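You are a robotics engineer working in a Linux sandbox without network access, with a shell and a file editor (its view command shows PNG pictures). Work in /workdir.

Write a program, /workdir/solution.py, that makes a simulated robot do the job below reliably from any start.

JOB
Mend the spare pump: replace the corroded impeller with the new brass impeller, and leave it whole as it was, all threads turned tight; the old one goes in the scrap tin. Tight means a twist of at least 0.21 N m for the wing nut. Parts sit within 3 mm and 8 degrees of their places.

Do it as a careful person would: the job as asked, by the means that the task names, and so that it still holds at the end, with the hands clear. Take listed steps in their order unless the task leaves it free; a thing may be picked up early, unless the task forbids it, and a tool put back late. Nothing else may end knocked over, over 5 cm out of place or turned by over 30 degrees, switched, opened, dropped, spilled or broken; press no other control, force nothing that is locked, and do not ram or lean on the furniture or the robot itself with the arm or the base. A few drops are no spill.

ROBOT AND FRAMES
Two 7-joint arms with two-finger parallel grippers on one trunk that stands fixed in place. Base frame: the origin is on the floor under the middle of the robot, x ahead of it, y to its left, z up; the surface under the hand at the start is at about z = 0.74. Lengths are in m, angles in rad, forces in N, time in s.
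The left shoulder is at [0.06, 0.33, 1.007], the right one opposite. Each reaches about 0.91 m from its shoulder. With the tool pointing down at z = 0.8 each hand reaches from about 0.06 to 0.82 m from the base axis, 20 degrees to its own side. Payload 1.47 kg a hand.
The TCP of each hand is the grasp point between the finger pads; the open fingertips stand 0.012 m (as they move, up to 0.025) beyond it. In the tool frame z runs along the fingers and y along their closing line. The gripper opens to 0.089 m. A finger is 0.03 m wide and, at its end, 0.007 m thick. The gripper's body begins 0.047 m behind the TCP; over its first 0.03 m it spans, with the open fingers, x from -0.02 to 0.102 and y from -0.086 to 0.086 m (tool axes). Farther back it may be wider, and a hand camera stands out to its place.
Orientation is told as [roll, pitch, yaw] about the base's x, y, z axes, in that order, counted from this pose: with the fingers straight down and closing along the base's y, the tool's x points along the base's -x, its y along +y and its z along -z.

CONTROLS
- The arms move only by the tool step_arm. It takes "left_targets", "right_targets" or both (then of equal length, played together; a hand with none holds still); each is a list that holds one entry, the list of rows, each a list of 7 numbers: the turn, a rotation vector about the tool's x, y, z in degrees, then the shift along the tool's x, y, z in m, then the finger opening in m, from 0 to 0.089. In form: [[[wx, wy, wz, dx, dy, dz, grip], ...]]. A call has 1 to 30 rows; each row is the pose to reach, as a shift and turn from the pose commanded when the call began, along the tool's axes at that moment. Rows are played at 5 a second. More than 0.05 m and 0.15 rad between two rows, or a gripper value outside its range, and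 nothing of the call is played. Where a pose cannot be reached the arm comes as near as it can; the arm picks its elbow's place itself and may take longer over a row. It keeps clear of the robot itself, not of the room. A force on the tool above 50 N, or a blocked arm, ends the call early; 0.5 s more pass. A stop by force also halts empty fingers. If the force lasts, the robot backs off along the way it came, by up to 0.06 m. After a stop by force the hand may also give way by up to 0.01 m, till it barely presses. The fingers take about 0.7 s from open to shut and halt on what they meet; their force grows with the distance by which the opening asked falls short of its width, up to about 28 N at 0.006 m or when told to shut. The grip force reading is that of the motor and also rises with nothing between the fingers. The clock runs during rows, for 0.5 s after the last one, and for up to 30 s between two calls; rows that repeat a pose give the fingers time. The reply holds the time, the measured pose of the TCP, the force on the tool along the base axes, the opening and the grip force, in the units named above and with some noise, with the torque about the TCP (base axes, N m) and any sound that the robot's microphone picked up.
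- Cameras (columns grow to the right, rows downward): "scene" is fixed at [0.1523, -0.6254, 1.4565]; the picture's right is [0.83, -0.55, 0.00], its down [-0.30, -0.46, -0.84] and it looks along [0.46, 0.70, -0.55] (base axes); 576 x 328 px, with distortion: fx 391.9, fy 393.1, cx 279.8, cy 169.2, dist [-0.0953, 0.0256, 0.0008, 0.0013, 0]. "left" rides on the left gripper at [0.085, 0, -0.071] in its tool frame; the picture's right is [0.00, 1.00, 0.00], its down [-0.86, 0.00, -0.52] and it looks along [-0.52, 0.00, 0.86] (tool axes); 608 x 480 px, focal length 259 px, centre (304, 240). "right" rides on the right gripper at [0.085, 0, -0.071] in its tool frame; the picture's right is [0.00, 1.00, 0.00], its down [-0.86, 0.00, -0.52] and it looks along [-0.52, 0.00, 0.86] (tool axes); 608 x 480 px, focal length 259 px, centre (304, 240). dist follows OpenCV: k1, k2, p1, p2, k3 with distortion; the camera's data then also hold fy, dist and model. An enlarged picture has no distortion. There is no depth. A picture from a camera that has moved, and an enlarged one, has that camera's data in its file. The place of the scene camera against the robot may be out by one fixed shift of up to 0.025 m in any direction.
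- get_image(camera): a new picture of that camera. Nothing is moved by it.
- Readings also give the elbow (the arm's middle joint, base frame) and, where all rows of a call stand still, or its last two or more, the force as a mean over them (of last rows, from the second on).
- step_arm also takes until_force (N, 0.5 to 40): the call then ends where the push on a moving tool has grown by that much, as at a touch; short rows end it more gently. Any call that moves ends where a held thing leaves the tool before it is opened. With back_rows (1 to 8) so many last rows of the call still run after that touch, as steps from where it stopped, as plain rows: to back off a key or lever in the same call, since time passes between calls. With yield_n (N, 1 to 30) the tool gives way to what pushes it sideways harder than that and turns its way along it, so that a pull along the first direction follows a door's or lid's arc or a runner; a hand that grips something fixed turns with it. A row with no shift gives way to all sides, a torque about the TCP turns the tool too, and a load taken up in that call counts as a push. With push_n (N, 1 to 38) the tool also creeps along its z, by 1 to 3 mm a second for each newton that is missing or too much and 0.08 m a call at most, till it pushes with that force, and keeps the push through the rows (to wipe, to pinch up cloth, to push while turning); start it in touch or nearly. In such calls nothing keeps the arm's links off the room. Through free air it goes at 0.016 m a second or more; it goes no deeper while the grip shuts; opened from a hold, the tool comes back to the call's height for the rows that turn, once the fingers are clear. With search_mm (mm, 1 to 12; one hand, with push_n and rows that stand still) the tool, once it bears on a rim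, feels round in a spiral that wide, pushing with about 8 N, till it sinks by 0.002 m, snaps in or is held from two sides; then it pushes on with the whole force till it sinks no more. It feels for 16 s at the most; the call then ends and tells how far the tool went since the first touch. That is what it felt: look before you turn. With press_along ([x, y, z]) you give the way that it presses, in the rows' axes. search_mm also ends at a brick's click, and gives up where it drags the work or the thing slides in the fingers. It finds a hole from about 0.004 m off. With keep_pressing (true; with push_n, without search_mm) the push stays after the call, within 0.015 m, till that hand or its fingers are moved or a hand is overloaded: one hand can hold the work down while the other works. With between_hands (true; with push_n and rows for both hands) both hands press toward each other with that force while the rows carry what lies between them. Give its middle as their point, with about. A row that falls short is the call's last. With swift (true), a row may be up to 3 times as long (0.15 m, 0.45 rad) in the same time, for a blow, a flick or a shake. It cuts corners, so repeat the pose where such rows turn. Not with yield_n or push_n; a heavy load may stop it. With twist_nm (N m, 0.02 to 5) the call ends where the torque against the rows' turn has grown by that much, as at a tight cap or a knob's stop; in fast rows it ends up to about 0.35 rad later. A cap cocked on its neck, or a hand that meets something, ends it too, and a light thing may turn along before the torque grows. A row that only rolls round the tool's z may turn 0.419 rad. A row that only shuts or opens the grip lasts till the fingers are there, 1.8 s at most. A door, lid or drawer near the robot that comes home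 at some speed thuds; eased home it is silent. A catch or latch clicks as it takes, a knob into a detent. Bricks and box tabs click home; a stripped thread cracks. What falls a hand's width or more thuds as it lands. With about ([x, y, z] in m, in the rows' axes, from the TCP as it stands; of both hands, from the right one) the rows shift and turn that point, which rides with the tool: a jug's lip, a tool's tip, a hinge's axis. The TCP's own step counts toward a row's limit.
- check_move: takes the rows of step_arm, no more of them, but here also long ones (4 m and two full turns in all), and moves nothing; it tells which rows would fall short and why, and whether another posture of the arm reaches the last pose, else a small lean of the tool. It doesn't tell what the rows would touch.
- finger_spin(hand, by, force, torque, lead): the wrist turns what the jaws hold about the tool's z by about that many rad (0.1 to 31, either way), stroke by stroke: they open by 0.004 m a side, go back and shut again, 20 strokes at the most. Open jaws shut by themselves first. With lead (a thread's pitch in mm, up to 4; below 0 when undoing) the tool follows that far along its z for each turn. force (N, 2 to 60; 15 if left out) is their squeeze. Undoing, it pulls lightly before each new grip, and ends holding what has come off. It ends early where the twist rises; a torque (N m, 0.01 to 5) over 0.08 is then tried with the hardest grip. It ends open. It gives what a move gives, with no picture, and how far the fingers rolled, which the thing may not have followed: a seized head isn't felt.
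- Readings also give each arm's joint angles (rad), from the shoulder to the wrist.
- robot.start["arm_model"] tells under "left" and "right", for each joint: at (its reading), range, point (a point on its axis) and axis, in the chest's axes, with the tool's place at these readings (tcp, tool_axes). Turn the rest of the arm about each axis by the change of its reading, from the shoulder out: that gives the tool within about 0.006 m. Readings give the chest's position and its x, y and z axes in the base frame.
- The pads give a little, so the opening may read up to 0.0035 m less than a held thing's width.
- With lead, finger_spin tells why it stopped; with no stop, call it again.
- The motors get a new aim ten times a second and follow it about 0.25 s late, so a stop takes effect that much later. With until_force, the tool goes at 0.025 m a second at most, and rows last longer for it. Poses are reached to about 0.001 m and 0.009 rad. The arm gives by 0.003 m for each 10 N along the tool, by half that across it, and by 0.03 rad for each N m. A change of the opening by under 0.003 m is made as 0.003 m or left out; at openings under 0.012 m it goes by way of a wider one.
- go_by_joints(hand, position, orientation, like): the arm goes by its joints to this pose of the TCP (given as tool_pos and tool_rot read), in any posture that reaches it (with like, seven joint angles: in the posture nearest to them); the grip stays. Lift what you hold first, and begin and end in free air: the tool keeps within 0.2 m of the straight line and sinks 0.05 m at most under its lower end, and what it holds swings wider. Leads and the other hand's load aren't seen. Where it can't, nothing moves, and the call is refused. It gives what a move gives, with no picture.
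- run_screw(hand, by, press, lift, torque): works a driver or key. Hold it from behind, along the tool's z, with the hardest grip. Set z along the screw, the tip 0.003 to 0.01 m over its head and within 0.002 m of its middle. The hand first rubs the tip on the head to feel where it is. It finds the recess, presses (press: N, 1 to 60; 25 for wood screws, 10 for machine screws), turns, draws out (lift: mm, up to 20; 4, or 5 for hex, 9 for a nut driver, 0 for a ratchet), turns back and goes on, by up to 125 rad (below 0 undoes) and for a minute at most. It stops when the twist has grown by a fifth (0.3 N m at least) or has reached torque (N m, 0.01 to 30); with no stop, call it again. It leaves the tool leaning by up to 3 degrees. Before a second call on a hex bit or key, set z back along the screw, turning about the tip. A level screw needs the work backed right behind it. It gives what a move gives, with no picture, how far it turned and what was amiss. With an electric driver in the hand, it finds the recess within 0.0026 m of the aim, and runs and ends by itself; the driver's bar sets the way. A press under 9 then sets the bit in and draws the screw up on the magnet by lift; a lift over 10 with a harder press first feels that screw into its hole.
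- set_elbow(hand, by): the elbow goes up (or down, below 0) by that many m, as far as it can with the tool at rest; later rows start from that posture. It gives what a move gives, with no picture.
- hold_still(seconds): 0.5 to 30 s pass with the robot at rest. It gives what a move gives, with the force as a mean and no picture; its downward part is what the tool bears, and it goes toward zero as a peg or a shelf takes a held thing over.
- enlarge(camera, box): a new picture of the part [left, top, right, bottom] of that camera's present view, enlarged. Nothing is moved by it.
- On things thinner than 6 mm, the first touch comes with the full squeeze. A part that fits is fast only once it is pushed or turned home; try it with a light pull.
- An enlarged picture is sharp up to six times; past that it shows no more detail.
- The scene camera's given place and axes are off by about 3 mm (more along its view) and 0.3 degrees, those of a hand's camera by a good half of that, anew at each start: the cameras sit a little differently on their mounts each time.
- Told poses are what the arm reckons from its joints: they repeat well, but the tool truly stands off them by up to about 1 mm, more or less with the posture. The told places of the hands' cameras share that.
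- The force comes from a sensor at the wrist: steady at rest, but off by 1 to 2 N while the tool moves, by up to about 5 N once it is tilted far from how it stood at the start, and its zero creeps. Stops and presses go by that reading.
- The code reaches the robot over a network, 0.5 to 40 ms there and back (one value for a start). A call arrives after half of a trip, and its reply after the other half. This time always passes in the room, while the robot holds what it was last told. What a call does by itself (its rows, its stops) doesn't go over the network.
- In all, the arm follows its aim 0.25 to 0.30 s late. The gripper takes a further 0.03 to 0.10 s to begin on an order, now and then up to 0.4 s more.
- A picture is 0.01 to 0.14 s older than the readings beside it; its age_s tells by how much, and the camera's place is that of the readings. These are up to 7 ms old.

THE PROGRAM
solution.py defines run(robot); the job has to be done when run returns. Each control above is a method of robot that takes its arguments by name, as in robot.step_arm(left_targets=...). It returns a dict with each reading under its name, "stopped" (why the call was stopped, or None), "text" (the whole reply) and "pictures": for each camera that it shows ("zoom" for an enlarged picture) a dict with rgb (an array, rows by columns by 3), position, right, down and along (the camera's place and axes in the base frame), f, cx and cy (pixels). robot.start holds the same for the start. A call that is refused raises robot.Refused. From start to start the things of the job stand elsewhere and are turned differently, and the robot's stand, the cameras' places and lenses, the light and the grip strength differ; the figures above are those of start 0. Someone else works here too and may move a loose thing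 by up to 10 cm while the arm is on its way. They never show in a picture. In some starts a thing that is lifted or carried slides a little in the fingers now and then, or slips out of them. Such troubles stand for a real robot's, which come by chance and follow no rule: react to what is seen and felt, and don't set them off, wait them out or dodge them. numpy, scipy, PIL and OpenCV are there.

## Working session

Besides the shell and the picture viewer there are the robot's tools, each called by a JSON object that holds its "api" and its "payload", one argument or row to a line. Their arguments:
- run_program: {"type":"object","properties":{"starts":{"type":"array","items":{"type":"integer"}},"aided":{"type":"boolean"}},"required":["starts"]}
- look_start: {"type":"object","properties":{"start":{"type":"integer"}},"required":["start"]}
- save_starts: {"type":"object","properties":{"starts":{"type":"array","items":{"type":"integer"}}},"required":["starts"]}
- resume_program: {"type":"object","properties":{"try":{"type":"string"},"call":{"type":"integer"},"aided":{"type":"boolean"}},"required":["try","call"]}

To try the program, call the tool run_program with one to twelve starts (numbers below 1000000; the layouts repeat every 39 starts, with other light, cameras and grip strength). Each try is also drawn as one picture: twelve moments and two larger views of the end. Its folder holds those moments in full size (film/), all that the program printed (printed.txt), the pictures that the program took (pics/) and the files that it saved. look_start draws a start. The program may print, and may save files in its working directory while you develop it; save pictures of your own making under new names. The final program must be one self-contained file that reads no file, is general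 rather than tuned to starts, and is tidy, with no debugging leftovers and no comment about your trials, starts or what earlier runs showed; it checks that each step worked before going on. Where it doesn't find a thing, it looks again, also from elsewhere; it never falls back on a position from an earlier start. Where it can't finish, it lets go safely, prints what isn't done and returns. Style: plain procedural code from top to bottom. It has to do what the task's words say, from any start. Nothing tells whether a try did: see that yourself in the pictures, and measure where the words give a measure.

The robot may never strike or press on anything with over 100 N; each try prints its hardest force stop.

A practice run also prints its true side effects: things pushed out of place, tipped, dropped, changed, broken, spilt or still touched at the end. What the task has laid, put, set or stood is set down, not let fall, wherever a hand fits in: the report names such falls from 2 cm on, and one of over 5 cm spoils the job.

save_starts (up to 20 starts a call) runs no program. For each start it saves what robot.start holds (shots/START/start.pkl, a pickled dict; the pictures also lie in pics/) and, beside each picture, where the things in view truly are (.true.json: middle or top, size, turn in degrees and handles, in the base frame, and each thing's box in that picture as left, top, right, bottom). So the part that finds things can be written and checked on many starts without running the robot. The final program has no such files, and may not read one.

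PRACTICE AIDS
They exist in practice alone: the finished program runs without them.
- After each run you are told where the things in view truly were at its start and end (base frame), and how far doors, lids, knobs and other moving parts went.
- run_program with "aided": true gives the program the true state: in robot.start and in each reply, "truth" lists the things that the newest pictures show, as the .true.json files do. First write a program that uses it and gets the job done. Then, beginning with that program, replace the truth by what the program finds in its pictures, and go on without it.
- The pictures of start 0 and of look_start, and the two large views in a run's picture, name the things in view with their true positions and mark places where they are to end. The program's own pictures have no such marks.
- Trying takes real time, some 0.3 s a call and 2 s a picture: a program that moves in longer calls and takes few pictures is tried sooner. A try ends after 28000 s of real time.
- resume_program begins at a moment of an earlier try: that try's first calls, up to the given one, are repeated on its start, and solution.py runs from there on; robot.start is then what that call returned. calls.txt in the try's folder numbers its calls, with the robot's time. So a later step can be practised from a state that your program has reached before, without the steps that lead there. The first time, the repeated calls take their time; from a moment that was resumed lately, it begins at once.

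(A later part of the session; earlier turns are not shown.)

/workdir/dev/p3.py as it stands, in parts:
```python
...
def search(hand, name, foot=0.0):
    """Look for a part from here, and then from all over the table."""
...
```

```bash
cd /workdir && for s in 3 13; do echo "=== $s"; n=$(grep -n -m1 'fit_impeller brass' runs/019_start$s/trace.txt | cut -d: -f1); m=$(grep -n -m1 '> fit_cap' runs/019_start$s/trace.txt | cut -d: -f1); sed -n "${n},${m}p" runs/019_start$s/trace.txt | grep -v -E 'enlarge|get_image|carrier|> take|> lift|< lift|> fetch' | cut -c1-190; done
```

```text
=== 3
 > fit_impeller brass impeller
  > choose_berth brass impeller [0.4500 0.0000]
   #190 t417 l n4  p 0.4540 0.0027 1.0405 l -0.001 -0.003 y 3.749 F 0.1 -0.2 0.7 Mz -0.01 w 0.0000 q 1.0 -0.3 1.27 
   > find left brass impeller
    #192 t418 l n4  p 0.4368 0.0957 0.9503 l 0.000 -0.000 y 3.749 F 0.1 -0.1 0.4 Mz 0.00 w 0.0000 q 0.9 -0.3 1.19 
    fit [0.4959 0.1396 0.7404 -0.1820] score 0.41 TRUE [0.496, 0.139, 0.754] foot 0.740 yaw -99 tilt 0
   < find [0.4959 0.1396 0.7404 -0.1820]
    > grasp left brass impeller [0.4959 0.1396 0.7524 -0.0000 0.0000 0.0836]
     #194 t423 l n22  p 0.4851 0.1317 0.9502 l 0.000 -0.000 y 0.759 F 0.1 0.0 0.4 Mz -0.01 w 0.0360 q 0.8 -0.4 -1.94 
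     #195 t426 l n11  p 0.4951 0.1399 0.7788 l -0.002 -0.000 y 0.086 F 0.2 0.0 0.7 Mz 0.01 w 0.0360 q 0.8 -0.4 -2.77 
     fit [0.4962 0.1394 0.7404 -0.1428] score 0.41 TRUE [0.496, 0.139, 0.754] foot 0.740 yaw -99 tilt 0
     #197 t429 l n9 {'until_force': 4.0} p 0.4950 0.1391 0.7525 l -0.002 -0.000 y 0.086 F 0.2 0.0 0.3 Mz 0.00 w 0.0360 q 0.8 -0.3 -2.80 
     #198 t430 l n1  p 0.4949 0.1389 0.7525 l -0.002 -0.000 y 0.086 F 0.1 -0.2 0.5 Mz -0.01 w 0.0216 q 0.8 -0.3 -2.80 
     #199 t431 l n6 {'until_force': 25.0} p 0.4951 0.1397 0.7677 l -0.002 -0.000 y 0.088 F 0.1 0.1 -1.6 Mz -0.02 w 0.0216 q 0.8 -0.4 -2.78 
  > insert [0.6303 0.1500 0.7404 -1.0467] (3.4077,3.5777,3.2377,3.7577,3.0577,3.9277) 0.1120 0.1520 10.0000
   #200 t437 l n27  p 0.6129 0.1491 0.9504 l -0.002 0.002 y 2.993 F 0.1 0.3 -1.4 Mz 0.00 w 0.0216 q 0.8 -0.7 -0.02 
   #201 t439 l n7  p 0.6297 0.1501 0.9123 l -0.001 0.004 y 3.405 F 0.0 0.0 -1.4 Mz -0.01 w 0.0216 q 0.9 -0.7 0.33 
   HELD brass impeller [0.6297 0.1501 0.9123 -0.0010 0.0039 3.4052] rise 0.0120 turn -0.266 TRUE [0.628, 0.15, 0.914] foot 0.899 yaw 91 tilt 0
   #203 t443 l n26 {'until_force': 4.0} p 0.6307 0.1492 0.8856 l -0.001 0.004 y 3.402 F 1.7 -0.5 -1.2 Mz -0.10 w 0.0199 q 0.9 -0.7 0.31 STOP 16: touch
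   #204 t460 l n2 {'push_n': 10.0, 'search_mm': 5} p 0.6317 0.1495 0.8834 l -0.001 0.036 y 3.363 F 4.9 1.1 5.9 Mz -0.12 w 0.0196 q 0.8 -0.7 0.29 
   #205 t462 l n8 {'until_force': 15.0} p 0.6317 0.1495 0.8834 l 0.004 0.025 y 3.372 F 1.9 -0.2 -1.6 Mz -0.13 w 0.0196 q 0.8 -0.7 0.30 STOP 4: touch
   #206 t464 l n8  p 0.6291 0.1496 0.9128 l 0.006 -0.008 y 3.586 F 0.2 0.2 -1.6 Mz 0.00 w 0.0196 q 0.8 -0.7 0.54 
   #207 t465 l n3  p 0.6305 0.1503 0.9121 l 0.006 -0.008 y 3.586 F 0.1 0.3 -1.3 Mz 0.00 w 0.0196 q 0.8 -0.7 0.53 
   #208 t466 l n3  p 0.6302 0.1496 0.9124 l -0.004 -0.005 y 3.578 F 0.3 0.1 -1.3 Mz -0.02 w 0.0196 q 0.8 -0.7 0.52 
   HELD brass impeller [0.6302 0.1496 0.9124 -0.0042 -0.0053 3.5782] rise 0.0120 turn -0.266 TRUE [0.631, 0.151, 0.909] foot 0.892 yaw 114 tilt 6
   #210 t468 l n26 {'until_force': 4.0} p 0.6298 0.1496 0.8976 l -0.002 -0.004 y 3.578 F 0.2 0.0 -1.1 Mz -0.02 w 0.0196 q 0.8 -0.7 0.52 STOP 10: touch
   #211 t474 l n2 {'push_n': 10.0, 'search_mm': 5} p 0.6280 0.1482 0.8921 l -0.004 -0.012 y 3.581 F 0.8 0.0 0.8 Mz -0.02 w 0.0196 q 0.8 -0.7 0.52 STOP 2: it sank and bears again, or is held 
   #212 t476 l n6 {'until_force': 15.0} p 0.6279 0.1480 0.9118 l -0.001 -0.003 y 3.583 F 0.2 0.0 -1.3 Mz -0.01 w 0.0196 q 0.8 -0.7 0.54 
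   #213 t478 l n9  p 0.6302 0.1498 0.9125 l 0.002 0.002 y 3.239 F 0.3 0.3 -1.2 Mz -0.01 w 0.0196 q 0.8 -0.6 0.22 
   HELD brass impeller [0.6302 0.1498 0.9125 0.0018 0.0022 3.2392] rise 0.0120 turn -0.266 TRUE [0.631, 0.15, 0.909] foot 0.891 yaw 95 tilt 6
   #215 t480 l n26 {'until_force': 4.0} p 0.6303 0.1500 0.8979 l -0.000 0.002 y 3.239 F 0.3 0.1 0.8 Mz -0.01 w 0.0196 q 0.8 -0.6 0.21 STOP 10: touch
   #216 t486 l n2 {'push_n': 10.0, 'search_mm': 5} p 0.6285 0.1488 0.8848 l 0.017 0.002 y 3.234 F 0.8 1.2 0.5 Mz -0.06 w 0.0196 q 0.8 -0.6 0.22 STOP 2: it sank and bears again, or is held fr
   #217 t488 l n8 {'until_force': 15.0} p 0.6284 0.1491 0.9128 l -0.000 0.004 y 3.236 F 0.0 0.4 -1.4 Mz -0.01 w 0.0196 q 0.8 -0.6 0.22 
   #218 t491 l n10  p 0.6304 0.1499 0.9117 l 0.001 -0.002 y 3.756 F 0.4 0.6 -1.2 Mz -0.01 w 0.0196 q 0.8 -0.6 0.72 
   HELD brass impeller [0.6304 0.1499 0.9117 0.0012 -0.0016 3.7562] rise 0.0120 turn -0.266 TRUE [0.631, 0.151, 0.909] foot 0.891 yaw 125 tilt 5
   #220 t493 l n26 {'until_force': 4.0} p 0.6302 0.1497 0.8978 l 0.001 0.001 y 3.756 F 0.0 0.3 -1.1 Mz 0.00 w 0.0196 q 0.8 -0.7 0.70 STOP 10: touch
   #221 t499 l n2 {'push_n': 10.0, 'search_mm': 5} p 0.6294 0.1486 0.8920 l -0.000 -0.015 y 3.756 F 0.6 0.3 0.7 Mz 0.01 w 0.0196 q 0.8 -0.7 0.71 STOP 2: it sank and bears again, or is held f
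   #222 t501 l n6 {'until_force': 15.0} p 0.6298 0.1485 0.9127 l 0.003 -0.004 y 3.755 F 0.2 0.3 -1.3 Mz -0.01 w 0.0196 q 0.8 -0.7 0.72 
   #223 t504 l n12  p 0.6302 0.1499 0.9124 l 0.003 -0.004 y 3.063 F 0.2 0.2 -1.3 Mz 0.00 w 0.0196 q 0.7 -0.5 0.07 
   HELD brass impeller [0.6302 0.1499 0.9124 0.0027 -0.0042 3.0630] rise 0.0120 turn -0.266 TRUE [0.631, 0.15, 0.909] foot 0.894 yaw 85 tilt 2
   #225 t507 l n26 {'until_force': 4.0} p 0.6296 0.1494 0.8879 l 0.002 -0.002 y 3.054 F -0.8 0.0 -1.8 Mz 0.00 w 0.0196 q 0.7 -0.5 0.04 STOP 14: touch
   #226 t519 l n2 {'push_n': 10.0, 'search_mm': 5} p 0.6302 0.1493 0.8689 l 0.006 -0.016 y 3.068 F 0.2 0.0 -1.1 Mz 0.00 w 0.0196 q 0.7 -0.5 0.06 STOP 2: it sank and bears again, or is held f
   #227 t522 l n11 {'until_force': 15.0} p 0.6304 0.1488 0.9118 l 0.002 0.003 y 3.060 F 0.2 0.1 -1.4 Mz -0.01 w 0.0196 q 0.7 -0.5 0.07 
   #228 t525 l n13  p 0.6304 0.1500 0.9128 l -0.002 0.002 y 3.923 F 0.3 0.2 -1.4 Mz 0.00 w 0.0196 q 0.8 -0.7 0.88 
   HELD brass impeller [0.6304 0.1500 0.9128 -0.0021 0.0021 3.9232] rise 0.0120 turn -0.266 TRUE [0.63, 0.151, 0.91] foot 0.895 yaw 135 tilt 1
   #230 t528 l n26 {'until_force': 4.0} p 0.6304 0.1493 0.8910 l -0.002 0.002 y 3.925 F -0.3 0.3 0.6 Mz 0.00 w 0.0196 q 0.8 -0.6 0.87 STOP 13: touch
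   #231 t545 l n2 {'push_n': 10.0, 'search_mm': 5} p 0.6319 0.1510 0.8890 l 0.008 -0.016 y 4.008 F 5.3 6.3 5.4 Mz 0.04 w 0.0196 q 0.8 -0.6 0.96 
   #232 t547 l n6 {'until_force': 15.0} p 0.6296 0.1487 0.8899 l -0.002 0.002 y 3.967 F -1.0 -0.9 -0.5 Mz 0.10 w 0.0196 q 0.8 -0.6 0.93 STOP 5: touch
  < insert False
  > park left
   > set_down left [0.4460 0.0000 0.7404]
    #233 t550 l n15  p 0.4366 0.0049 0.7854 l -0.005 0.012 y 3.967 F 0.1 0.1 -1.5 Mz 0.01 w 0.0196 q 1.2 -0.5 1.34 
    #234 t552 l n3  p 0.4459 -0.0005 0.7831 l -0.000 0.003 y 4.002 F 0.4 -0.1 -1.5 Mz 0.00 w 0.0196 q 1.2 -0.5 1.37 
    HELD brass impeller [0.4459 -0.0005 0.7831 -0.0002 0.0028 4.0022] rise 0.0120 turn -0.266 TRUE [0.446, 0.001, 0.779] foot 0.762 yaw 139 tilt 3
    #236 t555 l n22 {'until_force': 4.0} p 0.4466 -0.0000 0.7601 l -0.000 0.003 y 4.002 F 0.4 0.1 -1.3 Mz -0.01 w 0.0196 q 1.2 -0.5 1.35 STOP 15: touch
    #237 t556 l n1  p 0.4456 0.0003 0.7602 l -0.000 0.003 y 4.002 F 0.4 0.0 0.5 Mz 0.00 w 0.0364 q 1.2 -0.5 1.35 
    #238 t557 l n1  p 0.4464 -0.0005 0.7910 l -0.002 0.001 y 4.002 F 0.5 -0.1 1.3 Mz 0.00 w 0.0364 q 1.2 -0.5 1.38 
  ! fit_impeller Trouble the brass impeller does not go on the shaft
 > fit_impeller brass impeller
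  > choose_berth brass impeller [0.4500 0.0000]
   > find left brass impeller
    #239 t558 l n4  p 0.4463 0.0003 0.9507 l -0.002 0.001 y 4.002 F 0.4 0.0 0.5 Mz -0.01 w 0.0364 q 1.2 -0.5 1.51 
    #240 t560 l n3  p 0.3986 -0.0549 0.9507 l -0.002 0.001 y 4.002 F 0.4 0.0 0.5 Mz 0.00 w 0.0000 q 1.3 -0.5 1.66 
    fit [0.4471 0.0019 0.7404 3.9987] score 0.47 TRUE [0.447, 0.002, 0.754] foot 0.740 yaw 139 tilt 0
   < find [0.4471 0.0019 0.7404 3.9987]
    > grasp left brass impeller [0.4471 0.0019 0.7524 0.0000 -0.0000 4.0050]
     #242 t562 l n8  p 0.4469 0.0020 0.7784 l -0.002 0.001 y 4.002 F 0.2 -0.1 0.3 Mz 0.00 w 0.0360 q 1.2 -0.5 1.37 
     fit [0.4484 0.0021 0.7404 3.9711] score 0.37 TRUE [0.447, 0.002, 0.754] foot 0.740 yaw 139 tilt 0
     #244 t564 l n9 {'until_force': 4.0} p 0.4473 0.0014 0.7526 l -0.003 -0.000 y 4.002 F 0.4 0.1 0.7 Mz 0.00 w 0.0360 q 1.1 -0.4 1.34 
     #245 t566 l n1  p 0.4472 0.0014 0.7526 l -0.004 -0.002 y 4.002 F 0.3 0.0 0.5 Mz 0.00 w 0.0196 q 1.1 -0.4 1.34 
     #246 t567 l n6 {'until_force': 25.0} p 0.4473 0.0018 0.7667 l -0.003 -0.000 y 4.002 F 0.3 0.0 -1.6 Mz -0.01 w 0.0196 q 1.1 -0.5 1.36 
  > insert [0.6303 0.1500 0.7404 -1.0467] (3.1485,3.3185,2.9785,3.4985,2.7985,3.6685) 0.1120 0.1520 10.0000
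   #247 t571 l n17  p 0.6307 0.1504 0.9117 l -0.002 0.002 y 3.150 F 0.4 0.2 -1.5 Mz 0.00 w 0.0196 q 0.7 -0.5 0.15 
   HELD brass impeller [0.6307 0.1504 0.9117 -0.0020 0.0020 3.1502] rise 0.0120 turn -0.006 TRUE [0.63, 0.151, 0.913] foot 0.899 yaw 90 tilt 0
   #249 t577 l n26 {'until_force': 4.0} p 0.6306 0.1492 0.8644 l -0.002 0.002 y 3.150 F 0.2 0.2 -1.1 Mz 0.00 w 0.0196 q 0.7 -0.5 0.14 STOP 25: touch
  < insert True
  > leave_seated brass impeller 0.1120 0.0200
   #250 t578 l n1  p 0.6306 0.1492 0.8647 l -0.002 0.002 y 3.150 F 0.5 0.1 0.5 Mz 0.00 w 0.0364 q 0.7 -0.5 0.14 
   #251 t579 l n1  p 0.6308 0.1503 0.8957 l -0.002 0.002 y 3.150 F 0.1 0.0 0.2 Mz 0.00 w 0.0364 q 0.7 -0.5 0.15 
   > probe left [0.6103 0.1498 0.7404] 0.1400
    #252 t580 l n2  p 0.6311 0.1505 0.9509 l -0.002 0.002 y 3.152 F 0.4 0.2 0.3 Mz -0.01 w 0.0364 q 0.7 -0.5 0.17 
    #253 t582 l n3  p 0.6110 0.1502 0.9055 l -0.002 0.002 y 3.152 F 0.6 -0.2 0.3 Mz 0.01 w 0.0000 q 0.7 -0.5 0.18 
    #254 t585 l n21 {'until_force': 3.5} p 0.6111 0.1496 0.8805 l -0.002 0.002 y 3.152 F 0.4 0.0 0.9 Mz -0.01 w 0.0000 q 0.7 -0.5 0.17 STOP 16: touch
    #255 t586 l n1  p 0.6113 0.1499 0.9002 l 0.000 -0.000 y 3.150 F 0.3 0.1 0.2 Mz -0.01 w 0.0000 q 0.7 -0.5 0.18 
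   < probe 0.1401
 > fit_cap shaft cap
=== 13
 > fit_impeller brass impeller
  > choose_berth brass impeller [0.4500 0.0000]
   #207 t443 r n11  p 0.3599 -0.3818 1.0573 l -0.002 -0.000 y 3.145 F 0.0 0.7 -0.3 Mz 0.00 w 0.0000 q -0.4 0.2 -0.29 
   #208 t446 l n10  p 0.4540 -0.0005 1.0377 l 0.002 -0.000 y 3.140 F 0.1 -0.3 0.0 Mz -0.02 w 0.0000 q 1.0 -0.3 0.67 
   > find left brass impeller
    #210 t448 l n4  p 0.4058 0.0982 0.9479 l -0.000 -0.002 y 3.140 F 0.5 -0.4 0.1 Mz -0.02 w 0.0000 q 0.9 -0.3 0.64 
    fit [0.4772 0.0950 0.7386 -0.0221] score 0.46 TRUE [0.478, 0.095, 0.754] foot 0.740 yaw -90 tilt 0
   < find [0.4772 0.0950 0.7386 -0.0221]
    > grasp left brass impeller [0.4772 0.0950 0.7506 -0.0000 -0.0000 3.1416]
     #212 t450 l n8  p 0.4773 0.0955 0.7761 l 0.000 -0.000 y 3.140 F 0.4 -0.3 0.1 Mz -0.02 w 0.0360 q 0.9 -0.4 0.38 
     fit [0.4770 0.0954 0.7386 -0.0221] score 0.37 TRUE [0.478, 0.095, 0.754] foot 0.740 yaw -90 tilt 0
     #214 t452 l n9 {'until_force': 4.0} p 0.4770 0.0956 0.7494 l 0.000 -0.000 y 3.140 F 0.1 -0.2 0.6 Mz 0.00 w 0.0360 q 0.9 -0.4 0.35 
     #215 t453 l n1  p 0.4772 0.0956 0.7496 l 0.000 -0.000 y 3.140 F 0.8 -0.2 0.4 Mz 0.02 w 0.0195 q 0.9 -0.4 0.35 
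     #216 t455 l n6 {'until_force': 25.0} p 0.4766 0.0953 0.7652 l 0.000 -0.000 y 3.140 F 0.6 -0.3 -2.0 Mz -0.01 w 0.0195 q 0.9 -0.4 0.37 
  > insert [0.6290 0.2493 0.7386 -1.0492] (3.1616,3.3316,2.9916,3.5116,2.8116,3.6816) 0.1120 0.1520 10.0000
   #217 t459 l n17  p 0.6293 0.2492 0.9106 l 0.004 -0.003 y 3.157 F 0.3 0.1 -1.7 Mz -0.02 w 0.0195 q 0.6 -0.6 0.00 
   HELD brass impeller [0.6293 0.2492 0.9106 0.0040 -0.0029 3.1572] rise 0.0120 turn -3.164 TRUE [0.63, 0.249, 0.909] foot 0.894 yaw -89 tilt 0
   #219 t464 l n26 {'until_force': 4.0} p 0.6290 0.2494 0.8679 l 0.005 -0.003 y 3.155 F 0.6 -0.1 -1.7 Mz -0.02 w 0.0195 q 0.6 -0.5 -0.01 STOP 22: touch
   #220 t481 l n2 {'push_n': 10.0, 'search_mm': 5} p 0.6287 0.2495 0.8669 l 0.004 -0.019 y 3.147 F 2.0 2.9 7.0 Mz -0.08 w 0.0195 q 0.6 -0.5 -0.01 
   #221 t484 l n12 {'until_force': 15.0} p 0.6267 0.2477 0.9047 l 0.002 0.002 y 3.159 F 2.1 0.7 -1.5 Mz -0.02 w 0.0195 q 0.6 -0.5 0.02 
   #222 t486 l n8  p 0.6271 0.2473 0.9050 l -0.003 0.004 y 3.328 F 0.5 -0.1 -1.4 Mz -0.02 w 0.0195 q 0.6 -0.5 0.18 
   #223 t487 l n3  p 0.6287 0.2493 0.9106 l -0.003 0.004 y 3.328 F 0.5 0.0 -1.8 Mz -0.02 w 0.0195 q 0.6 -0.5 0.18 
   HELD brass impeller [0.6287 0.2493 0.9106 -0.0027 0.0036 3.3282] rise 0.0120 turn -3.164 TRUE [0.63, 0.249, 0.91] foot 0.895 yaw -79 tilt 1
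   #225 t491 l n26 {'until_force': 4.0} p 0.6292 0.2497 0.8845 l -0.003 0.004 y 3.326 F 1.6 0.1 -3.6 Mz -0.02 w 0.0195 q 0.6 -0.5 0.17 STOP 15: touch
   #226 t495 l n2 {'push_n': 10.0, 'search_mm': 5} p 0.6289 0.2496 0.8671 l 0.004 -0.008 y 3.321 F 1.2 0.1 0.9 Mz -0.02 w 0.0195 q 0.6 -0.5 0.16 STOP 2: it sank and bears again, or is held f
   #227 t498 l n11 {'until_force': 15.0} p 0.6293 0.2494 0.9106 l 0.000 -0.000 y 3.328 F 0.5 0.1 -1.9 Mz -0.02 w 0.0195 q 0.6 -0.5 0.19 
   #228 t500 l n9  p 0.6293 0.2492 0.9101 l -0.000 -0.002 y 2.991 F 0.4 0.1 -1.8 Mz -0.01 w 0.0195 q 0.5 -0.4 -0.13 
   HELD brass impeller [0.6293 0.2492 0.9101 -0.0003 -0.0020 2.9910] rise 0.0120 turn -3.164 TRUE [0.63, 0.25, 0.909] foot 0.895 yaw -99 tilt 0
   #230 t505 l n26 {'until_force': 4.0} p 0.6291 0.2497 0.8672 l -0.000 -0.002 y 2.991 F 0.9 0.2 -2.0 Mz -0.01 w 0.0195 q 0.5 -0.4 -0.14 STOP 23: touch
   #231 t522 l n2 {'push_n': 10.0, 'search_mm': 5} p 0.6291 0.2496 0.8660 l 0.009 -0.025 y 3.006 F 3.2 2.3 4.2 Mz 0.04 w 0.0195 q 0.5 -0.4 -0.11 
   #232 t525 l n12 {'until_force': 15.0} p 0.6262 0.2472 0.9053 l -0.006 0.005 y 2.984 F 0.7 -0.2 -1.8 Mz -0.03 w 0.0195 q 0.5 -0.4 -0.13 
   #233 t528 l n10  p 0.6264 0.2474 0.9058 l -0.007 0.007 y 3.499 F 0.3 -0.1 -1.7 Mz -0.02 w 0.0195 q 0.5 -0.4 0.37 
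   #234 t529 l n3  p 0.6293 0.2489 0.9106 l -0.000 -0.004 y 3.517 F 0.3 -0.2 -2.2 Mz -0.03 w 0.0195 q 0.5 -0.5 0.39 
   HELD brass impeller [0.6293 0.2489 0.9106 -0.0004 -0.0045 3.5172] rise 0.0120 turn -3.164 TRUE [0.63, 0.249, 0.911] foot 0.896 yaw -68 tilt 0
   #236 t532 l n26 {'until_force': 4.0} p 0.6293 0.2496 0.8892 l 0.001 -0.004 y 3.517 F 0.9 0.4 -1.8 Mz -0.02 w 0.0195 q 0.5 -0.4 0.39 STOP 13: touch
   #237 t549 l n2 {'push_n': 10.0, 'search_mm': 5} p 0.6280 0.2497 0.8876 l -0.001 -0.027 y 3.451 F 5.3 -0.8 7.6 Mz -0.06 w 0.0195 q 0.5 -0.4 0.33 
   #238 t551 l n6 {'until_force': 15.0} p 0.6252 0.2498 0.9031 l -0.002 0.020 y 3.508 F 3.8 -1.0 -1.5 Mz -0.03 w 0.0195 q 0.5 -0.4 0.39 
   #239 t554 l n12  p 0.6254 0.2508 0.9030 l 0.004 0.021 y 2.810 F 2.6 0.6 -0.7 Mz -0.02 w 0.0195 q 0.4 -0.3 -0.28 
   #240 t555 l n3  p 0.6282 0.2489 0.9099 l -0.001 0.006 y 2.810 F 0.5 -0.2 -2.0 Mz -0.03 w 0.0195 q 0.4 -0.3 -0.28 
   #241 t556 l n3  p 0.6284 0.2489 0.9102 l 0.001 -0.003 y 2.810 F 0.5 -0.2 -1.8 Mz -0.02 w 0.0195 q 0.4 -0.3 -0.27 
   HELD brass impeller [0.6284 0.2489 0.9102 0.0012 -0.0025 2.8100] rise 0.0120 turn -3.164 TRUE [0.63, 0.249, 0.911] foot 0.896 yaw -109 tilt 1
   #243 t559 l n26 {'until_force': 4.0} p 0.6285 0.2502 0.8876 l 0.004 -0.001 y 2.810 F 0.7 0.4 -1.8 Mz -0.03 w 0.0195 q 0.4 -0.3 -0.28 STOP 13: touch
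   #244 t568 l n2 {'push_n': 10.0, 'search_mm': 5} p 0.6279 0.2497 0.8870 l 0.003 -0.030 y 2.826 F 1.4 0.4 -1.9 Mz -0.01 w 0.0195 q 0.4 -0.3 -0.25 STOP 2: it sank and bears again, or is held
   #245 t569 l n7 {'until_force': 15.0} p 0.6287 0.2500 0.9117 l -0.003 0.001 y 2.806 F 0.5 -0.2 -1.9 Mz -0.04 w 0.0195 q 0.4 -0.3 -0.27 
   #246 t573 l n13  p 0.6296 0.2494 0.9107 l -0.001 0.005 y 3.679 F 0.6 0.0 -2.0 Mz -0.04 w 0.0195 q 0.5 -0.4 0.57 
   HELD brass impeller [0.6296 0.2494 0.9107 -0.0008 0.0053 3.6792] rise 0.0120 turn -3.164 TRUE [0.631, 0.25, 0.912] foot 0.897 yaw -59 tilt 1
   #248 t576 l n26 {'until_force': 4.0} p 0.6288 0.2491 0.8877 l -0.001 0.005 y 3.679 F 0.4 -0.1 -1.8 Mz -0.02 w 0.0195 q 0.5 -0.4 0.57 STOP 13: touch
   #249 t581 l n2 {'push_n': 10.0, 'search_mm': 5} p 0.6274 0.2493 0.8877 l -0.008 -0.024 y 3.677 F 0.9 -0.4 -1.9 Mz -0.03 w 0.0195 q 0.5 -0.4 0.56 STOP 2: it sank and bears again, or is hel
   #250 t583 l n6 {'until_force': 15.0} p 0.6275 0.2496 0.9106 l 0.002 -0.003 y 3.677 F 0.5 0.0 -2.0 Mz -0.03 w 0.0195 q 0.5 -0.4 0.58 
  < insert False
  > park left
   > set_down left [0.4500 0.0000 0.7386]
    #251 t587 l n17  p 0.4497 0.0004 0.7799 l -0.002 0.001 y 3.682 F 0.4 -0.1 -2.0 Mz -0.02 w 0.0195 q 0.8 -0.1 1.18 
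    HELD brass impeller [0.4497 0.0004 0.7799 -0.0019 0.0012 3.6822] rise 0.0120 turn -3.164 TRUE [0.451, 0.0, 0.781] foot 0.765 yaw -59 tilt 3
    #253 t590 l n22 {'until_force': 4.0} p 0.4502 0.0007 0.7547 l -0.002 0.001 y 3.682 F 0.6 0.0 -2.0 Mz -0.02 w 0.0195 q 0.8 -0.1 1.17 STOP 16: touch
    #254 t591 l n1  p 0.4503 0.0006 0.7548 l -0.002 0.001 y 3.682 F 0.8 0.2 -0.3 Mz -0.02 w 0.0365 q 0.8 -0.1 1.17 
    #255 t592 l n1  p 0.4505 0.0004 0.7854 l -0.002 0.001 y 3.682 F 0.4 0.0 -0.2 Mz -0.03 w 0.0365 q 0.8 -0.1 1.18 
  ! fit_impeller Trouble the brass impeller does not go on the shaft
 > fit_impeller brass impeller
  > choose_berth brass impeller [0.4500 0.0000]
   > find left brass impeller
    #256 t594 l n4  p 0.4497 0.0004 0.9482 l -0.001 -0.001 y 3.682 F 0.4 -0.2 -0.4 Mz -0.03 w 0.0365 q 0.8 -0.1 1.23 
    #257 t595 l n3  p 0.3872 -0.0374 0.9489 l -0.001 -0.001 y 3.682 F 0.3 -0.4 -0.1 Mz -0.03 w 0.0000 q 0.9 -0.1 1.38 
    fit [0.4504 -0.0002 0.7386 0.5511] score 0.49 TRUE [0.451, 0.0, 0.754] foot 0.740 yaw -59 tilt 0
   < find [0.4504 -0.0002 0.7386 0.5511]
    > grasp left brass impeller [0.4504 -0.0002 0.7506 0.0000 -0.0000 3.6816]
     #259 t597 l n8  p 0.4508 -0.0005 0.7766 l -0.001 -0.001 y 3.682 F 0.5 0.0 -0.1 Mz -0.03 w 0.0360 q 0.8 -0.1 1.18 
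     fit [0.4502 0.0004 0.7386 0.5456] score 0.37 TRUE [0.451, 0.0, 0.754] foot 0.740 yaw -59 tilt 0
     #261 t600 l n9 {'until_force': 4.0} p 0.4507 -0.0003 0.7503 l -0.002 0.001 y 3.682 F 0.8 0.0 0.0 Mz -0.03 w 0.0360 q 0.8 -0.1 1.17 
     #262 t600 l n1  p 0.4507 -0.0003 0.7504 l 0.000 -0.000 y 3.682 F 0.6 -0.4 0.2 Mz -0.04 w 0.0195 q 0.8 -0.1 1.18 
     #263 t602 l n6 {'until_force': 25.0} p 0.4506 -0.0001 0.7660 l -0.002 0.001 y 3.682 F 0.7 0.0 -2.2 Mz -0.04 w 0.0195 q 0.8 -0.1 1.18 
  > insert [0.6290 0.2493 0.7386 -1.0492] (3.1286,3.2986,2.9586,3.4786,2.7786,3.6486) 0.1120 0.1520 10.0000
   #264 t606 l n19  p 0.6292 0.2493 0.9108 l 0.004 -0.003 y 3.128 F 0.5 -0.1 -1.9 Mz -0.03 w 0.0195 q 0.4 -0.3 0.04 
   HELD brass impeller [0.6292 0.2493 0.9108 0.0040 -0.0031 3.1280] rise 0.0120 turn -3.131 TRUE [0.63, 0.249, 0.915] foot 0.900 yaw -91 tilt 0
   #266 t612 l n26 {'until_force': 4.0} p 0.6291 0.2493 0.8622 l 0.004 -0.003 y 3.128 F 0.6 -0.1 -1.8 Mz -0.02 w 0.0195 q 0.4 -0.3 0.03 STOP 26: touch
  < insert True
  > leave_seated brass impeller 0.1120 0.0200
   #267 t613 l n1  p 0.6291 0.2493 0.8624 l 0.004 -0.003 y 3.128 F 0.8 0.0 -0.1 Mz -0.03 w 0.0365 q 0.4 -0.3 0.03 
   #268 t614 l n1  p 0.6293 0.2492 0.8938 l 0.004 -0.005 y 3.128 F 0.5 -0.2 -0.4 Mz -0.03 w 0.0365 q 0.4 -0.3 0.04 
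   > probe left [0.6090 0.2495 0.7386] 0.1400
    #269 t615 l n2  p 0.6293 0.2496 0.9483 l 0.004 -0.003 y 3.128 F 0.7 0.0 -0.6 Mz -0.03 w 0.0365 q 0.4 -0.3 0.05 
    #270 t616 l n3  p 0.6087 0.2499 0.9033 l 0.004 -0.003 y 3.128 F 0.4 -0.1 -0.1 Mz -0.02 w 0.0000 q 0.4 -0.3 0.06 
    #271 t620 l n21 {'until_force': 3.5} p 0.6090 0.2496 0.8787 l 0.004 -0.003 y 3.128 F 0.7 -0.2 0.4 Mz -0.04 w 0.0000 q 0.4 -0.3 0.05 STOP 16: touch
    #272 t620 l n1  p 0.6084 0.2496 0.8984 l 0.004 -0.003 y 3.128 F 0.7 0.1 -0.5 Mz -0.03 w 0.0000 q 0.4 -0.3 0.06 
   < probe 0.1401
 > fit_cap shaft cap
```

```bash
cd /workdir && cat > dev/held.py <<'E'
import re,sys,glob,numpy as np
for d in sys.argv[1:]:
    out=[];last=None
    for l in open(d+'/trace.txt'):
        if '> grasp' in l: last=None
        m=re.search(r'HELD (.*?) \[(.*?)\] rise (\S+) turn (\S+) TRUE \[(.*?)\] foot (\S+) yaw (\S+) tilt (\S+)',l)
        if m and last is None:
            last=1
            p=np.array(m[2].split(),float); t=np.array(m[5].split(','),float)
            dz=(float(m[6])-(p[2]-float(m[3])))*1000
            d2=(t[:2]-p[:2])*1000
            c,s=np.cos(p[5]),np.sin(p[5])
            per={'w':180,'c':0,'p':120}
            n=m[1]
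            period=180 if 'nut' in n else 60 if 'imp' in n else 120 if 'cover' in n else 0
            dy=((float(m[7])+90-np.degrees(p[5]+float(m[4]))+(90 if 0 else 0))+period/2)%period-period/2 if period else 0
            out.append('%s dz%.0f x%.1f y%.1f a%.0f t%s'%(n.split()[-1][:3],dz,c*d2[0]+s*d2[1],-s*d2[0]+c*d2[1],dy,m[8]))
        if 'Dropped' in l and l.strip().startswith('!') and (not out or not out[-1].startswith('DROP')): out.append('DROP '+l.split('the ')[1].split(' slipped')[0])
    print(d[5:],' | '.join(out))
E
python3 dev/held.py runs/019_start*
```

```text
019_start0 nut dz1 x-0.3 y0.2 a-90 t0 | nut dz1 x-0.2 y-0.1 a90 t0 | nut dz1 x0.2 y0.0 a90 t0 | cov dz0 x1.8 y-12.4 a60 t0 | cap dz1 x-0.9 y-0.3 a0 t0 | imp dz1 x-1.0 y0.6 a-0 t0 | imp dz1 x-0.7 y0.1 a1 t0 | imp dz1 x1.0 y-0.0 a0 t0 | cap dz1 x1.3 y-0.5 a0 t1 | cov dz0 x6.8 y10.8 a60 t0 | nut dz1 x-0.3 y-0.1 a90 t0 | nut dz2 x-0.5 y-0.0 a90 t1 | nut dz2 x-0.7 y-0.2 a-90 t2
019_start11 nut dz1 x0.0 y0.9 a-90 t0 | nut dz-0 x0.1 y0.9 a-90 t0 | nut dz1 x-1.2 y0.2 a-90 t0 | cov dz1 x-1.1 y-11.5 a60 t0 | cap dz2 x0.3 y0.7 a0 t0 | imp dz1 x-1.1 y0.9 a0 t0 | imp dz1 x-1.3 y-0.4 a0 t0 | imp dz0 x-0.9 y-0.0 a-1 t0 | cap dz1 x-0.5 y-0.7 a0 t0
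019_start13 nut dz-2 x-0.7 y1.3 a-89 t0 | nut dz2 x-0.0 y0.7 a-89 t0 | nut dz1 x-0.6 y1.5 a-90 t0 | cov dz1 x0.1 y-11.5 a-60 t0 | cap dz2 x-0.8 y0.5 a0 t0 | imp dz2 x-1.1 y1.0 a-1 t0 | imp dz2 x0.6 y-0.1 a1 t0 | imp dz-5 x-0.7 y0.2 a1 t0 | imp dz1 x-0.8 y0.3 a-1 t0 | cap dz2 x-1.6 y-0.2 a0 t0 | cov dz1 x10.6 y0.4 a60 t0 | nut dz2 x-1.2 y0.8 a90 t1 | nut dz1 x-2.0 y0.4 a-90 t0 | nut dz1 x-0.7 y0.6 a90 t1
019_start16 nut dz1 x-0.6 y-0.3 a90 t1 | nut dz-1 x-0.6 y-0.1 a-89 t1 | nut dz0 x0.1 y0.0 a-90 t0 | cov dz1 x2.6 y-11.7 a-58 t0 | cap dz3 x0.2 y0.1 a0 t0 | imp dz-2 x-0.4 y-0.1 a8 t0 | imp dz-4 x-2.5 y1.3 a-8 t1 | imp dz-0 x-0.6 y0.5 a0 t0 | cap dz1 x-0.1 y0.9 a0 t0 | cov dz-0 x5.0 y11.0 a-60 t0
019_start2 nut dz0 x0.1 y-0.4 a-90 t0 | nut dz-1 x-0.7 y-0.2 a-90 t1 | nut dz1 x0.2 y0.0 a-90 t0
019_start20 nut dz0 x1.4 y0.1 a-90 t0 | nut dz1 x0.3 y-0.5 a90 t0 | nut dz1 x0.2 y0.1 a-90 t0 | cov dz2 x4.5 y-12.6 a-60 t0 | cap dz1 x1.4 y0.7 a0 t0 | imp dz1 x1.9 y1.0 a1 t0 | imp dz1 x-0.3 y1.2 a1 t0 | imp dz1 x-0.1 y0.1 a0 t0 | cap dz1 x0.2 y0.4 a0 t0 | cov dz-0 x12.3 y4.3 a-59 t0 | nut dz1 x1.0 y0.1 a-90 t1 | nut dz1 x2.4 y-0.5 a90 t0 | nut dz1 x1.6 y-0.5 a90 t1
019_start23 nut dz1 x-1.1 y-0.8 a-90 t0 | nut dz0 x-0.1 y-0.0 a-90 t0 | nut dz0 x-0.3 y-0.4 a-90 t0 | cov dz1 x3.8 y-12.4 a60 t0 | cap dz1 x0.6 y-0.0 a0 t0 | imp dz-0 x0.0 y-1.0 a0 t0
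019_start3 nut dz0 x-0.3 y-0.7 a-90 t0 | nut dz0 x-0.4 y-0.5 a-90 t0 | nut dz0 x-0.2 y-0.7 a-90 t0 | cov dz0 x2.2 y-12.7 a60 t0 | cap dz0 x0.9 y-0.6 a0 t1 | imp dz0 x-0.6 y-0.5 a1 t0 | imp dz-1 x1.7 y-0.3 a1 t0 | imp dz-1 x0.7 y-0.6 a-0 t0 | cap dz-1 x-0.7 y-0.2 a0 t0 | cov dz-0 x12.4 y-0.9 a60 t0 | nut dz-1 x0.7 y-0.8 a90 t1 | nut dz-1 x1.3 y-0.6 a-90 t1
019_start31 nut dz0 x0.1 y0.8 a89 t1 | nut dz1 x0.2 y0.2 a90 t0 | nut dz2 x-0.7 y0.4 a90 t0 | cov dz1 x1.8 y-11.3 a60 t0 | cap dz1 x-1.1 y0.1 a0 t0 | imp dz1 x-0.2 y0.4 a-6 t0 | DROP corroded impeller | imp dz-0 x-1.0 y0.7 a-1 t0
019_start37 nut dz-0 x0.7 y0.3 a90 t0 | nut dz3 x2.2 y0.7 a-90 t1 | nut dz1 x0.4 y0.7 a-90 t0 | cov dz-5 x0.9 y-11.8 a-55 t1 | cap dz2 x-0.4 y0.5 a0 t0 | imp dz1 x-0.3 y0.7 a0 t0 | imp dz2 x-0.4 y0.4 a1 t0
019_start6 nut dz1 x0.2 y0.0 a-90 t0 | nut dz-1 x0.2 y-0.3 a-90 t1 | nut dz1 x-0.1 y0.6 a-90 t1 | cov dz-2 x2.1 y-12.0 a-58 t0 | cap dz2 x-0.0 y0.8 a0 t0 | DROP corroded impeller
019_start7 nut dz1 x-0.1 y-0.0 a-90 t0 | nut dz-0 x-0.4 y0.5 a-90 t0 | nut dz0 x0.4 y1.0 a90 t0 | cov dz0 x3.7 y-12.1 a59 t0 | cap dz1 x1.0 y0.2 a0 t1 | imp dz-0 x0.0 y0.3 a-10 t0 | imp dz0 x-1.5 y-0.5 a-2 t0 | imp dz1 x0.4 y0.7 a2 t0 | cap dz1 x0.1 y0.2 a0 t0 | cov dz1 x11.7 y3.0 a-59 t0 | nut dz0 x-0.0 y0.0 a90 t0 | nut dz2 x-0.2 y0.0 a90 t1 | nut dz1 x0.6 y0.5 a-90 t0
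```

```bash
cd /workdir && s=3; n=$(grep -n -m1 'farther than' runs/019_start$s/trace.txt | cut -d: -f1); sed -n "$((n-22)),$((n+25))p" runs/019_start$s/trace.txt | cut -c1-190; echo; s=37;  n=$(grep -n -m1 'fingers missed' runs/019_start$s/trace.txt | cut -d: -f1); sed -n "$((n-16)),$((n+2))p" runs/019_start$s/trace.txt | cut -c1-190; echo;  s=6;  n=$(grep -n -m1 'slipped' runs/019_start$s/trace.txt | cut -d: -f1); sed -n "$((n-8)),$((n+2))p" runs/019_start$s/trace.txt | cut -c1-190; s=31;  n=$(grep -n -m1 'slipped' runs/019_start$s/trace.txt | cut -d: -f1); sed -n "$((n-8)),$((n+14))p" runs/019_start$s/trace.txt | cut -c1-190
```

```text
     #342 t763 l n12  p 0.5199 0.3216 0.7692 l 0.005 -0.000 y 4.697 F 0.7 -0.1 0.3 Mz 0.01 w 0.0180 q 0.7 -0.6 1.35 
     #343 enlarge {'camera': 'left', 'box': [237, 211, 369, 316]}
     fit [0.5206 0.3209 0.7404 4.7015] score 0.47 TRUE [0.519, 0.32, 0.75] foot 0.740 yaw 90 tilt 0
     #344 t764 l n6 {'until_force': 4.0} p 0.5199 0.3216 0.7540 l 0.005 -0.000 y 4.697 F 0.7 -0.2 0.5 Mz 0.01 w 0.0180 q 0.6 -0.6 1.32 
     #345 t766 l n1  p 0.5198 0.3216 0.7539 l 0.005 -0.000 y 4.697 F 0.7 -0.1 0.5 Mz 0.01 w 0.0040 q 0.6 -0.6 1.32 
    > lift left second wing nut 0.0000 25.0000
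     #346 t767 l n6 {'until_force': 25.0} p 0.5200 0.3209 0.7685 l 0.005 -0.000 y 4.697 F 0.6 -0.3 0.1 Mz 0.00 w 0.0040 q 0.7 -0.6 1.35 
    < lift True
   > fetch second wing nut
  > insert [0.6616 0.2031 0.7404] (4.6749) 0.1400 0.1460 6.0000
   #347 t771 l n16  p 0.6617 0.2023 0.9069 l 0.002 0.001 y 4.672 F 0.6 -0.1 0.3 Mz 0.02 w 0.0040 q 0.6 -0.6 1.54 
   #348 t772 l n3  p 0.6617 0.2023 0.9071 l 0.000 0.001 y 4.672 F 0.7 -0.2 0.2 Mz 0.01 w 0.0040 q 0.6 -0.6 1.54 
   #349 enlarge {'camera': 'left', 'box': [222, 222, 385, 350]}
   HELD second wing nut [0.6617 0.2023 0.9071 0.0000 0.0010 4.6722] rise 0.0130 turn 0.000 TRUE [0.661, 0.201, 0.903] foot 0.893 yaw 88 tilt 1
   #350 t774 l n11 {'until_force': 4.0} p 0.6615 0.2027 0.9001 l 0.002 0.001 y 4.672 F 0.7 -0.1 1.0 Mz 0.01 w 0.0040 q 0.6 -0.6 1.54 STOP 7: touch
   #351 t779 l n2 {'push_n': 6.0, 'search_mm': 5} p 0.6617 0.2052 0.8940 l 0.002 0.001 y 4.672 F 0.5 0.0 0.9 Mz 0.00 w 0.0040 q 0.6 -0.6 1.54 STOP 2: it sank and bears again, or is held from
  < insert True
  #352 t781 l n8  p 0.6614 0.2012 0.8933 l 0.004 -0.001 y 1.534 F -1.1 0.7 3.0 Mz 0.01 w 0.0040 q 0.2 -0.0 -1.41 
  > is_fast 0.0035
   #353 t782 l n3  p 0.6614 0.2012 0.8933 l 0.002 -0.001 y 1.536 F 1.7 -0.2 -3.8 Mz -0.03 w 0.0040 q 0.2 -0.0 -1.41 
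   #354 t783 l n1  p 0.6615 0.2012 0.8933 l 0.002 -0.003 y 1.536 F -0.5 0.1 0.9 Mz -0.02 w 0.0040 q 0.2 -0.0 -1.41 
  < is_fast True
  #355 REFUSED step_arm row 3 steps farther than a row can; nothing moved
  ! screw_on Refused row 3 steps farther than a row can; nothing moved
 #356 t784 l n1  p 0.6616 0.2012 0.8921 l 0.002 -0.002 y 1.538 F 0.6 -0.1 0.3 Mz -0.01 w 0.0180 q 0.2 -0.0 -1.41 
 > screw_on second wing nut
  > fetch second wing nut
   > find left second wing nut
    #357 t785 l n2  p 0.6618 0.2008 0.9494 l 0.002 -0.002 y 1.536 F 0.6 -0.2 0.3 Mz 0.00 w 0.0180 q 0.2 -0.0 -1.40 
    #358 t786 l n3  p 0.6644 0.2823 0.9498 l -0.004 0.000 y 1.536 F 0.7 -0.2 0.3 Mz 0.01 w 0.0000 q 0.1 -0.1 -1.55 
    #359 enlarge {'camera': 'left', 'box': [226, 33, 381, 156]}
    fit [0.6621 0.2041 0.8744 1.5478] score 0.49 TRUE [0.661, 0.204, 0.889] foot 0.879 yaw -92 tilt 0
   < find [0.6621 0.2041 0.8744 1.5478]
   > carrier second wing nut [0.6621 0.2041 0.8744 1.5478]
   < carrier (left,0.0000)
   > take left second wing nut 0.0000
    > grasp left second wing nut [0.6621 0.2041 0.8874 -0.0000 0.0000 1.5478]
     #360 t788 l n5  p 0.6619 0.2045 0.9030 l 0.002 -0.002 y 1.545 F 0.6 -0.3 0.3 Mz 0.00 w 0.0180 q 0.2 -0.0 -1.40 
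     #361 enlarge {'camera': 'left', 'box': [237, 210, 369, 314]}
     fit [0.6612 0.2080 0.8744 1.5400] score 0.35 TRUE [0.661, 0.204, 0.889] foot 0.879 yaw -92 tilt 0
     #362 t790 l n6 {'until_force': 4.0} p 0.6624 0.2045 0.8875 l 0.002 -0.002 y 1.545 F 0.5 -0.4 0.4 Mz 0.01 w 0.0180 q 0.2 -0.0 -1.40 
     #363 t791 l n1  p 0.6617 0.2045 0.8873 l 0.003 -0.000 y 1.545 F -1.5 -0.2 0.9 Mz 0.02 w 0.0149 q 0.2 -0.0 -1.40 
     #364 t792 l n1  p 0.6627 0.2043 0.8873 l 0.003 -0.000 y 1.545 F 0.8 -0.1 0.6 Mz -0.01 w 0.0180 q 0.2 -0.0 -1.40 
     #365 t793 l n1  p 0.6621 0.2044 0.9037 l 0.002 -0.000 y 1.545 F 0.9 -0.2 0.9 Mz 0.01 w 0.0180 q 0.2 -0.0 -1.40 
     ! grasp Trouble the fingers missed the second wing nut
    ! take Trouble the fingers missed the second wing nut
   ! fetch Trouble the fingers missed the second wing nut
  ! screw_on Trouble the fingers missed the second wing nut

  > fetch brass impeller
   > find left brass impeller
    #211 t460 l n9  p 0.6871 0.2414 0.9482 l 0.002 -0.002 y 3.143 F 0.3 0.0 0.4 Mz 0.00 w 0.0000 q 0.5 -0.6 -0.04 
    #212 enlarge {'camera': 'left', 'box': [234, 42, 376, 153]}
    fit [0.7616 0.2436 0.7386 -0.2647] score 0.46 TRUE [0.763, 0.244, 0.754] foot 0.740 yaw -165 tilt 0
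   < find [0.7616 0.2436 0.7386 -0.2647]
   > carrier brass impeller [0.7616 0.2436 0.7386 -0.2647]
   < carrier (left,0.0000)
   > take left brass impeller 0.0000
    > grasp left brass impeller [0.7616 0.2436 0.7506 0.0000 -0.0000 3.1416]
     #213 t463 l n8  p 0.7625 0.2452 0.7761 l 0.004 -0.004 y 3.147 F 0.3 0.1 0.2 Mz 0.00 w 0.0360 q 0.3 -0.5 -0.04 
     #214 t464 l n3  p 0.7619 0.2439 0.7770 l -0.002 0.003 y 3.138 F 0.3 0.0 0.2 Mz -0.01 w 0.0360 q 0.3 -0.5 -0.05 
     #215 enlarge {'camera': 'left', 'box': [192, 169, 416, 346]}
     fit [0.7621 0.2436 0.7386 -0.2702] score 0.43 TRUE [0.763, 0.244, 0.754] foot 0.740 yaw -165 tilt 0
     #216 t466 l n9 {'until_force': 4.0} p 0.7618 0.2435 0.7581 l -0.002 0.005 y 3.138 F 0.2 0.0 0.6 Mz -0.01 w 0.0360 q 0.3 -0.5 -0.05 STOP 9: touch
     #217 t467 l n1  p 0.7610 0.2437 0.7763 l -0.002 0.003 y 3.138 F 0.2 0.0 0.4 Mz -0.01 w 0.0360 q 0.3 -0.5 -0.05 
     ! grasp Trouble the fingers missed the brass impeller
    ! take Trouble the fingers missed the brass impeller
   ! fetch Trouble the fingers missed the brass impeller

    > grasp left corroded impeller [0.6797 0.0995 0.8633 0.0000 -0.0000 3.9582]
     #171 t393 l n6  p 0.6798 0.0995 0.8892 l -0.003 -0.000 y 3.954 F -0.4 0.2 0.0 Mz -0.01 w 0.0361 q 0.8 -0.8 0.89 
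     #172 enlarge {'camera': 'left', 'box': [191, 169, 416, 347]}
     fit [0.6795 0.0989 0.8513 1.0477] score 0.28 TRUE [0.68, 0.1, 0.866] foot 0.852 yaw -90 tilt 0
     #173 t395 l n9 {'until_force': 4.0} p 0.6802 0.0996 0.8631 l -0.003 -0.000 y 3.954 F -0.6 -0.3 0.0 Mz -0.01 w 0.0361 q 0.8 -0.8 0.88 
     #174 t396 l n1  p 0.6802 0.0999 0.8632 l 0.000 -0.000 y 3.954 F -0.6 0.0 0.0 Mz -0.01 w 0.0216 q 0.8 -0.8 0.88 
    > lift left corroded impeller 0.0000 25.0000
     #175 t400 l n16 {'until_force': 25.0} p 0.6798 0.0991 0.9062 l -0.001 -0.001 y 3.954 F -0.3 -0.3 -0.2 Mz 0.00 w 0.0000 q 0.8 -0.8 0.90 STOP 16: the held thing left the tool; the command
     ! lift Dropped the corroded impeller slipped out of the fingers
    ! take Dropped the corroded impeller slipped out of the fingers
   ! fetch Dropped the corroded impeller slipped out of the fingers
    fit [0.4509 -0.0002 0.7401 -1.1517] score 0.41 TRUE [0.451, 0.0, 0.754] foot 0.740 yaw -97 tilt 0
    #191 t427 r n9 {'until_force': 4.0} p 0.4505 -0.0002 0.7520 l -0.002 0.000 y 3.140 F 0.2 0.0 -0.2 Mz -0.01 w 0.0360 q 0.2 0.5 0.98 
    #192 t428 r n1  p 0.4505 -0.0002 0.7520 l -0.000 -0.002 y 3.140 F 0.3 -0.1 -0.1 Mz -0.01 w 0.0195 q 0.2 0.5 0.98 
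   > lift right corroded impeller 0.0000 25.0000
    #193 t429 r n6 {'until_force': 25.0} p 0.4505 -0.0002 0.7671 l 0.000 -0.000 y 3.140 F 0.2 -0.1 -2.3 Mz -0.01 w 0.0195 q 0.2 0.6 0.96 
   < lift True
  > find right scrap tin
   #194 t431 r n6  p 0.4499 -0.0003 0.9139 l -0.000 -0.002 y 3.140 F 0.3 0.0 -0.1 Mz 0.00 w 0.0000 q 0.1 0.6 0.81 STOP 5: the held thing left the tool; the commanded pose is 
   ! find Dropped the corroded impeller slipped out of the fingers
  ! scrap Dropped the corroded impeller slipped out of the fingers
 > scrap corroded impeller
  > choose_berth corroded impeller [0.4500 0.0000]
  > find left corroded impeller
   #195 t434 r n11  p 0.3604 -0.3803 1.0603 l -0.002 0.000 y 3.140 F 0.3 0.0 -0.4 Mz -0.01 w 0.0000 q -0.2 0.0 -0.17 
   #196 t436 l n10  p 0.3789 -0.0003 0.9508 l 0.002 0.002 y 3.145 F 0.6 0.6 -0.4 Mz 0.00 w 0.0000 q 2.4 -1.4 1.16 
   #197 enlarge {'camera': 'left', 'box': [234, 42, 375, 154]}
   fit [0.4394 0.0027 0.7401 -0.7160] score 0.50 TRUE [0.44, 0.002, 0.754] foot 0.740 yaw -72 tilt 0
  < find [0.4394 0.0027 0.7401 -0.7160]
  > carrier corroded impeller [0.4394 0.0027 0.7401 -0.7160] [0.6397 -0.2776 0.7441 -0.1632]
  < carrier (right,0.0000)
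  > find right corroded impeller
   #198 t439 l n10  p 0.3608 0.3800 1.0601 l -0.003 -0.000 y 3.145 F 0.2 0.0 -0.4 Mz 0.00 w 0.0000 q 1.4 -0.7 0.72 
   #199 t442 r n10  p 0.3660 0.0030 0.9503 l -0.002 0.000 y 3.140 F 0.4 -0.2 -0.3 Mz -0.02 w 0.0000 q 0.0 0.8 0.78 
```

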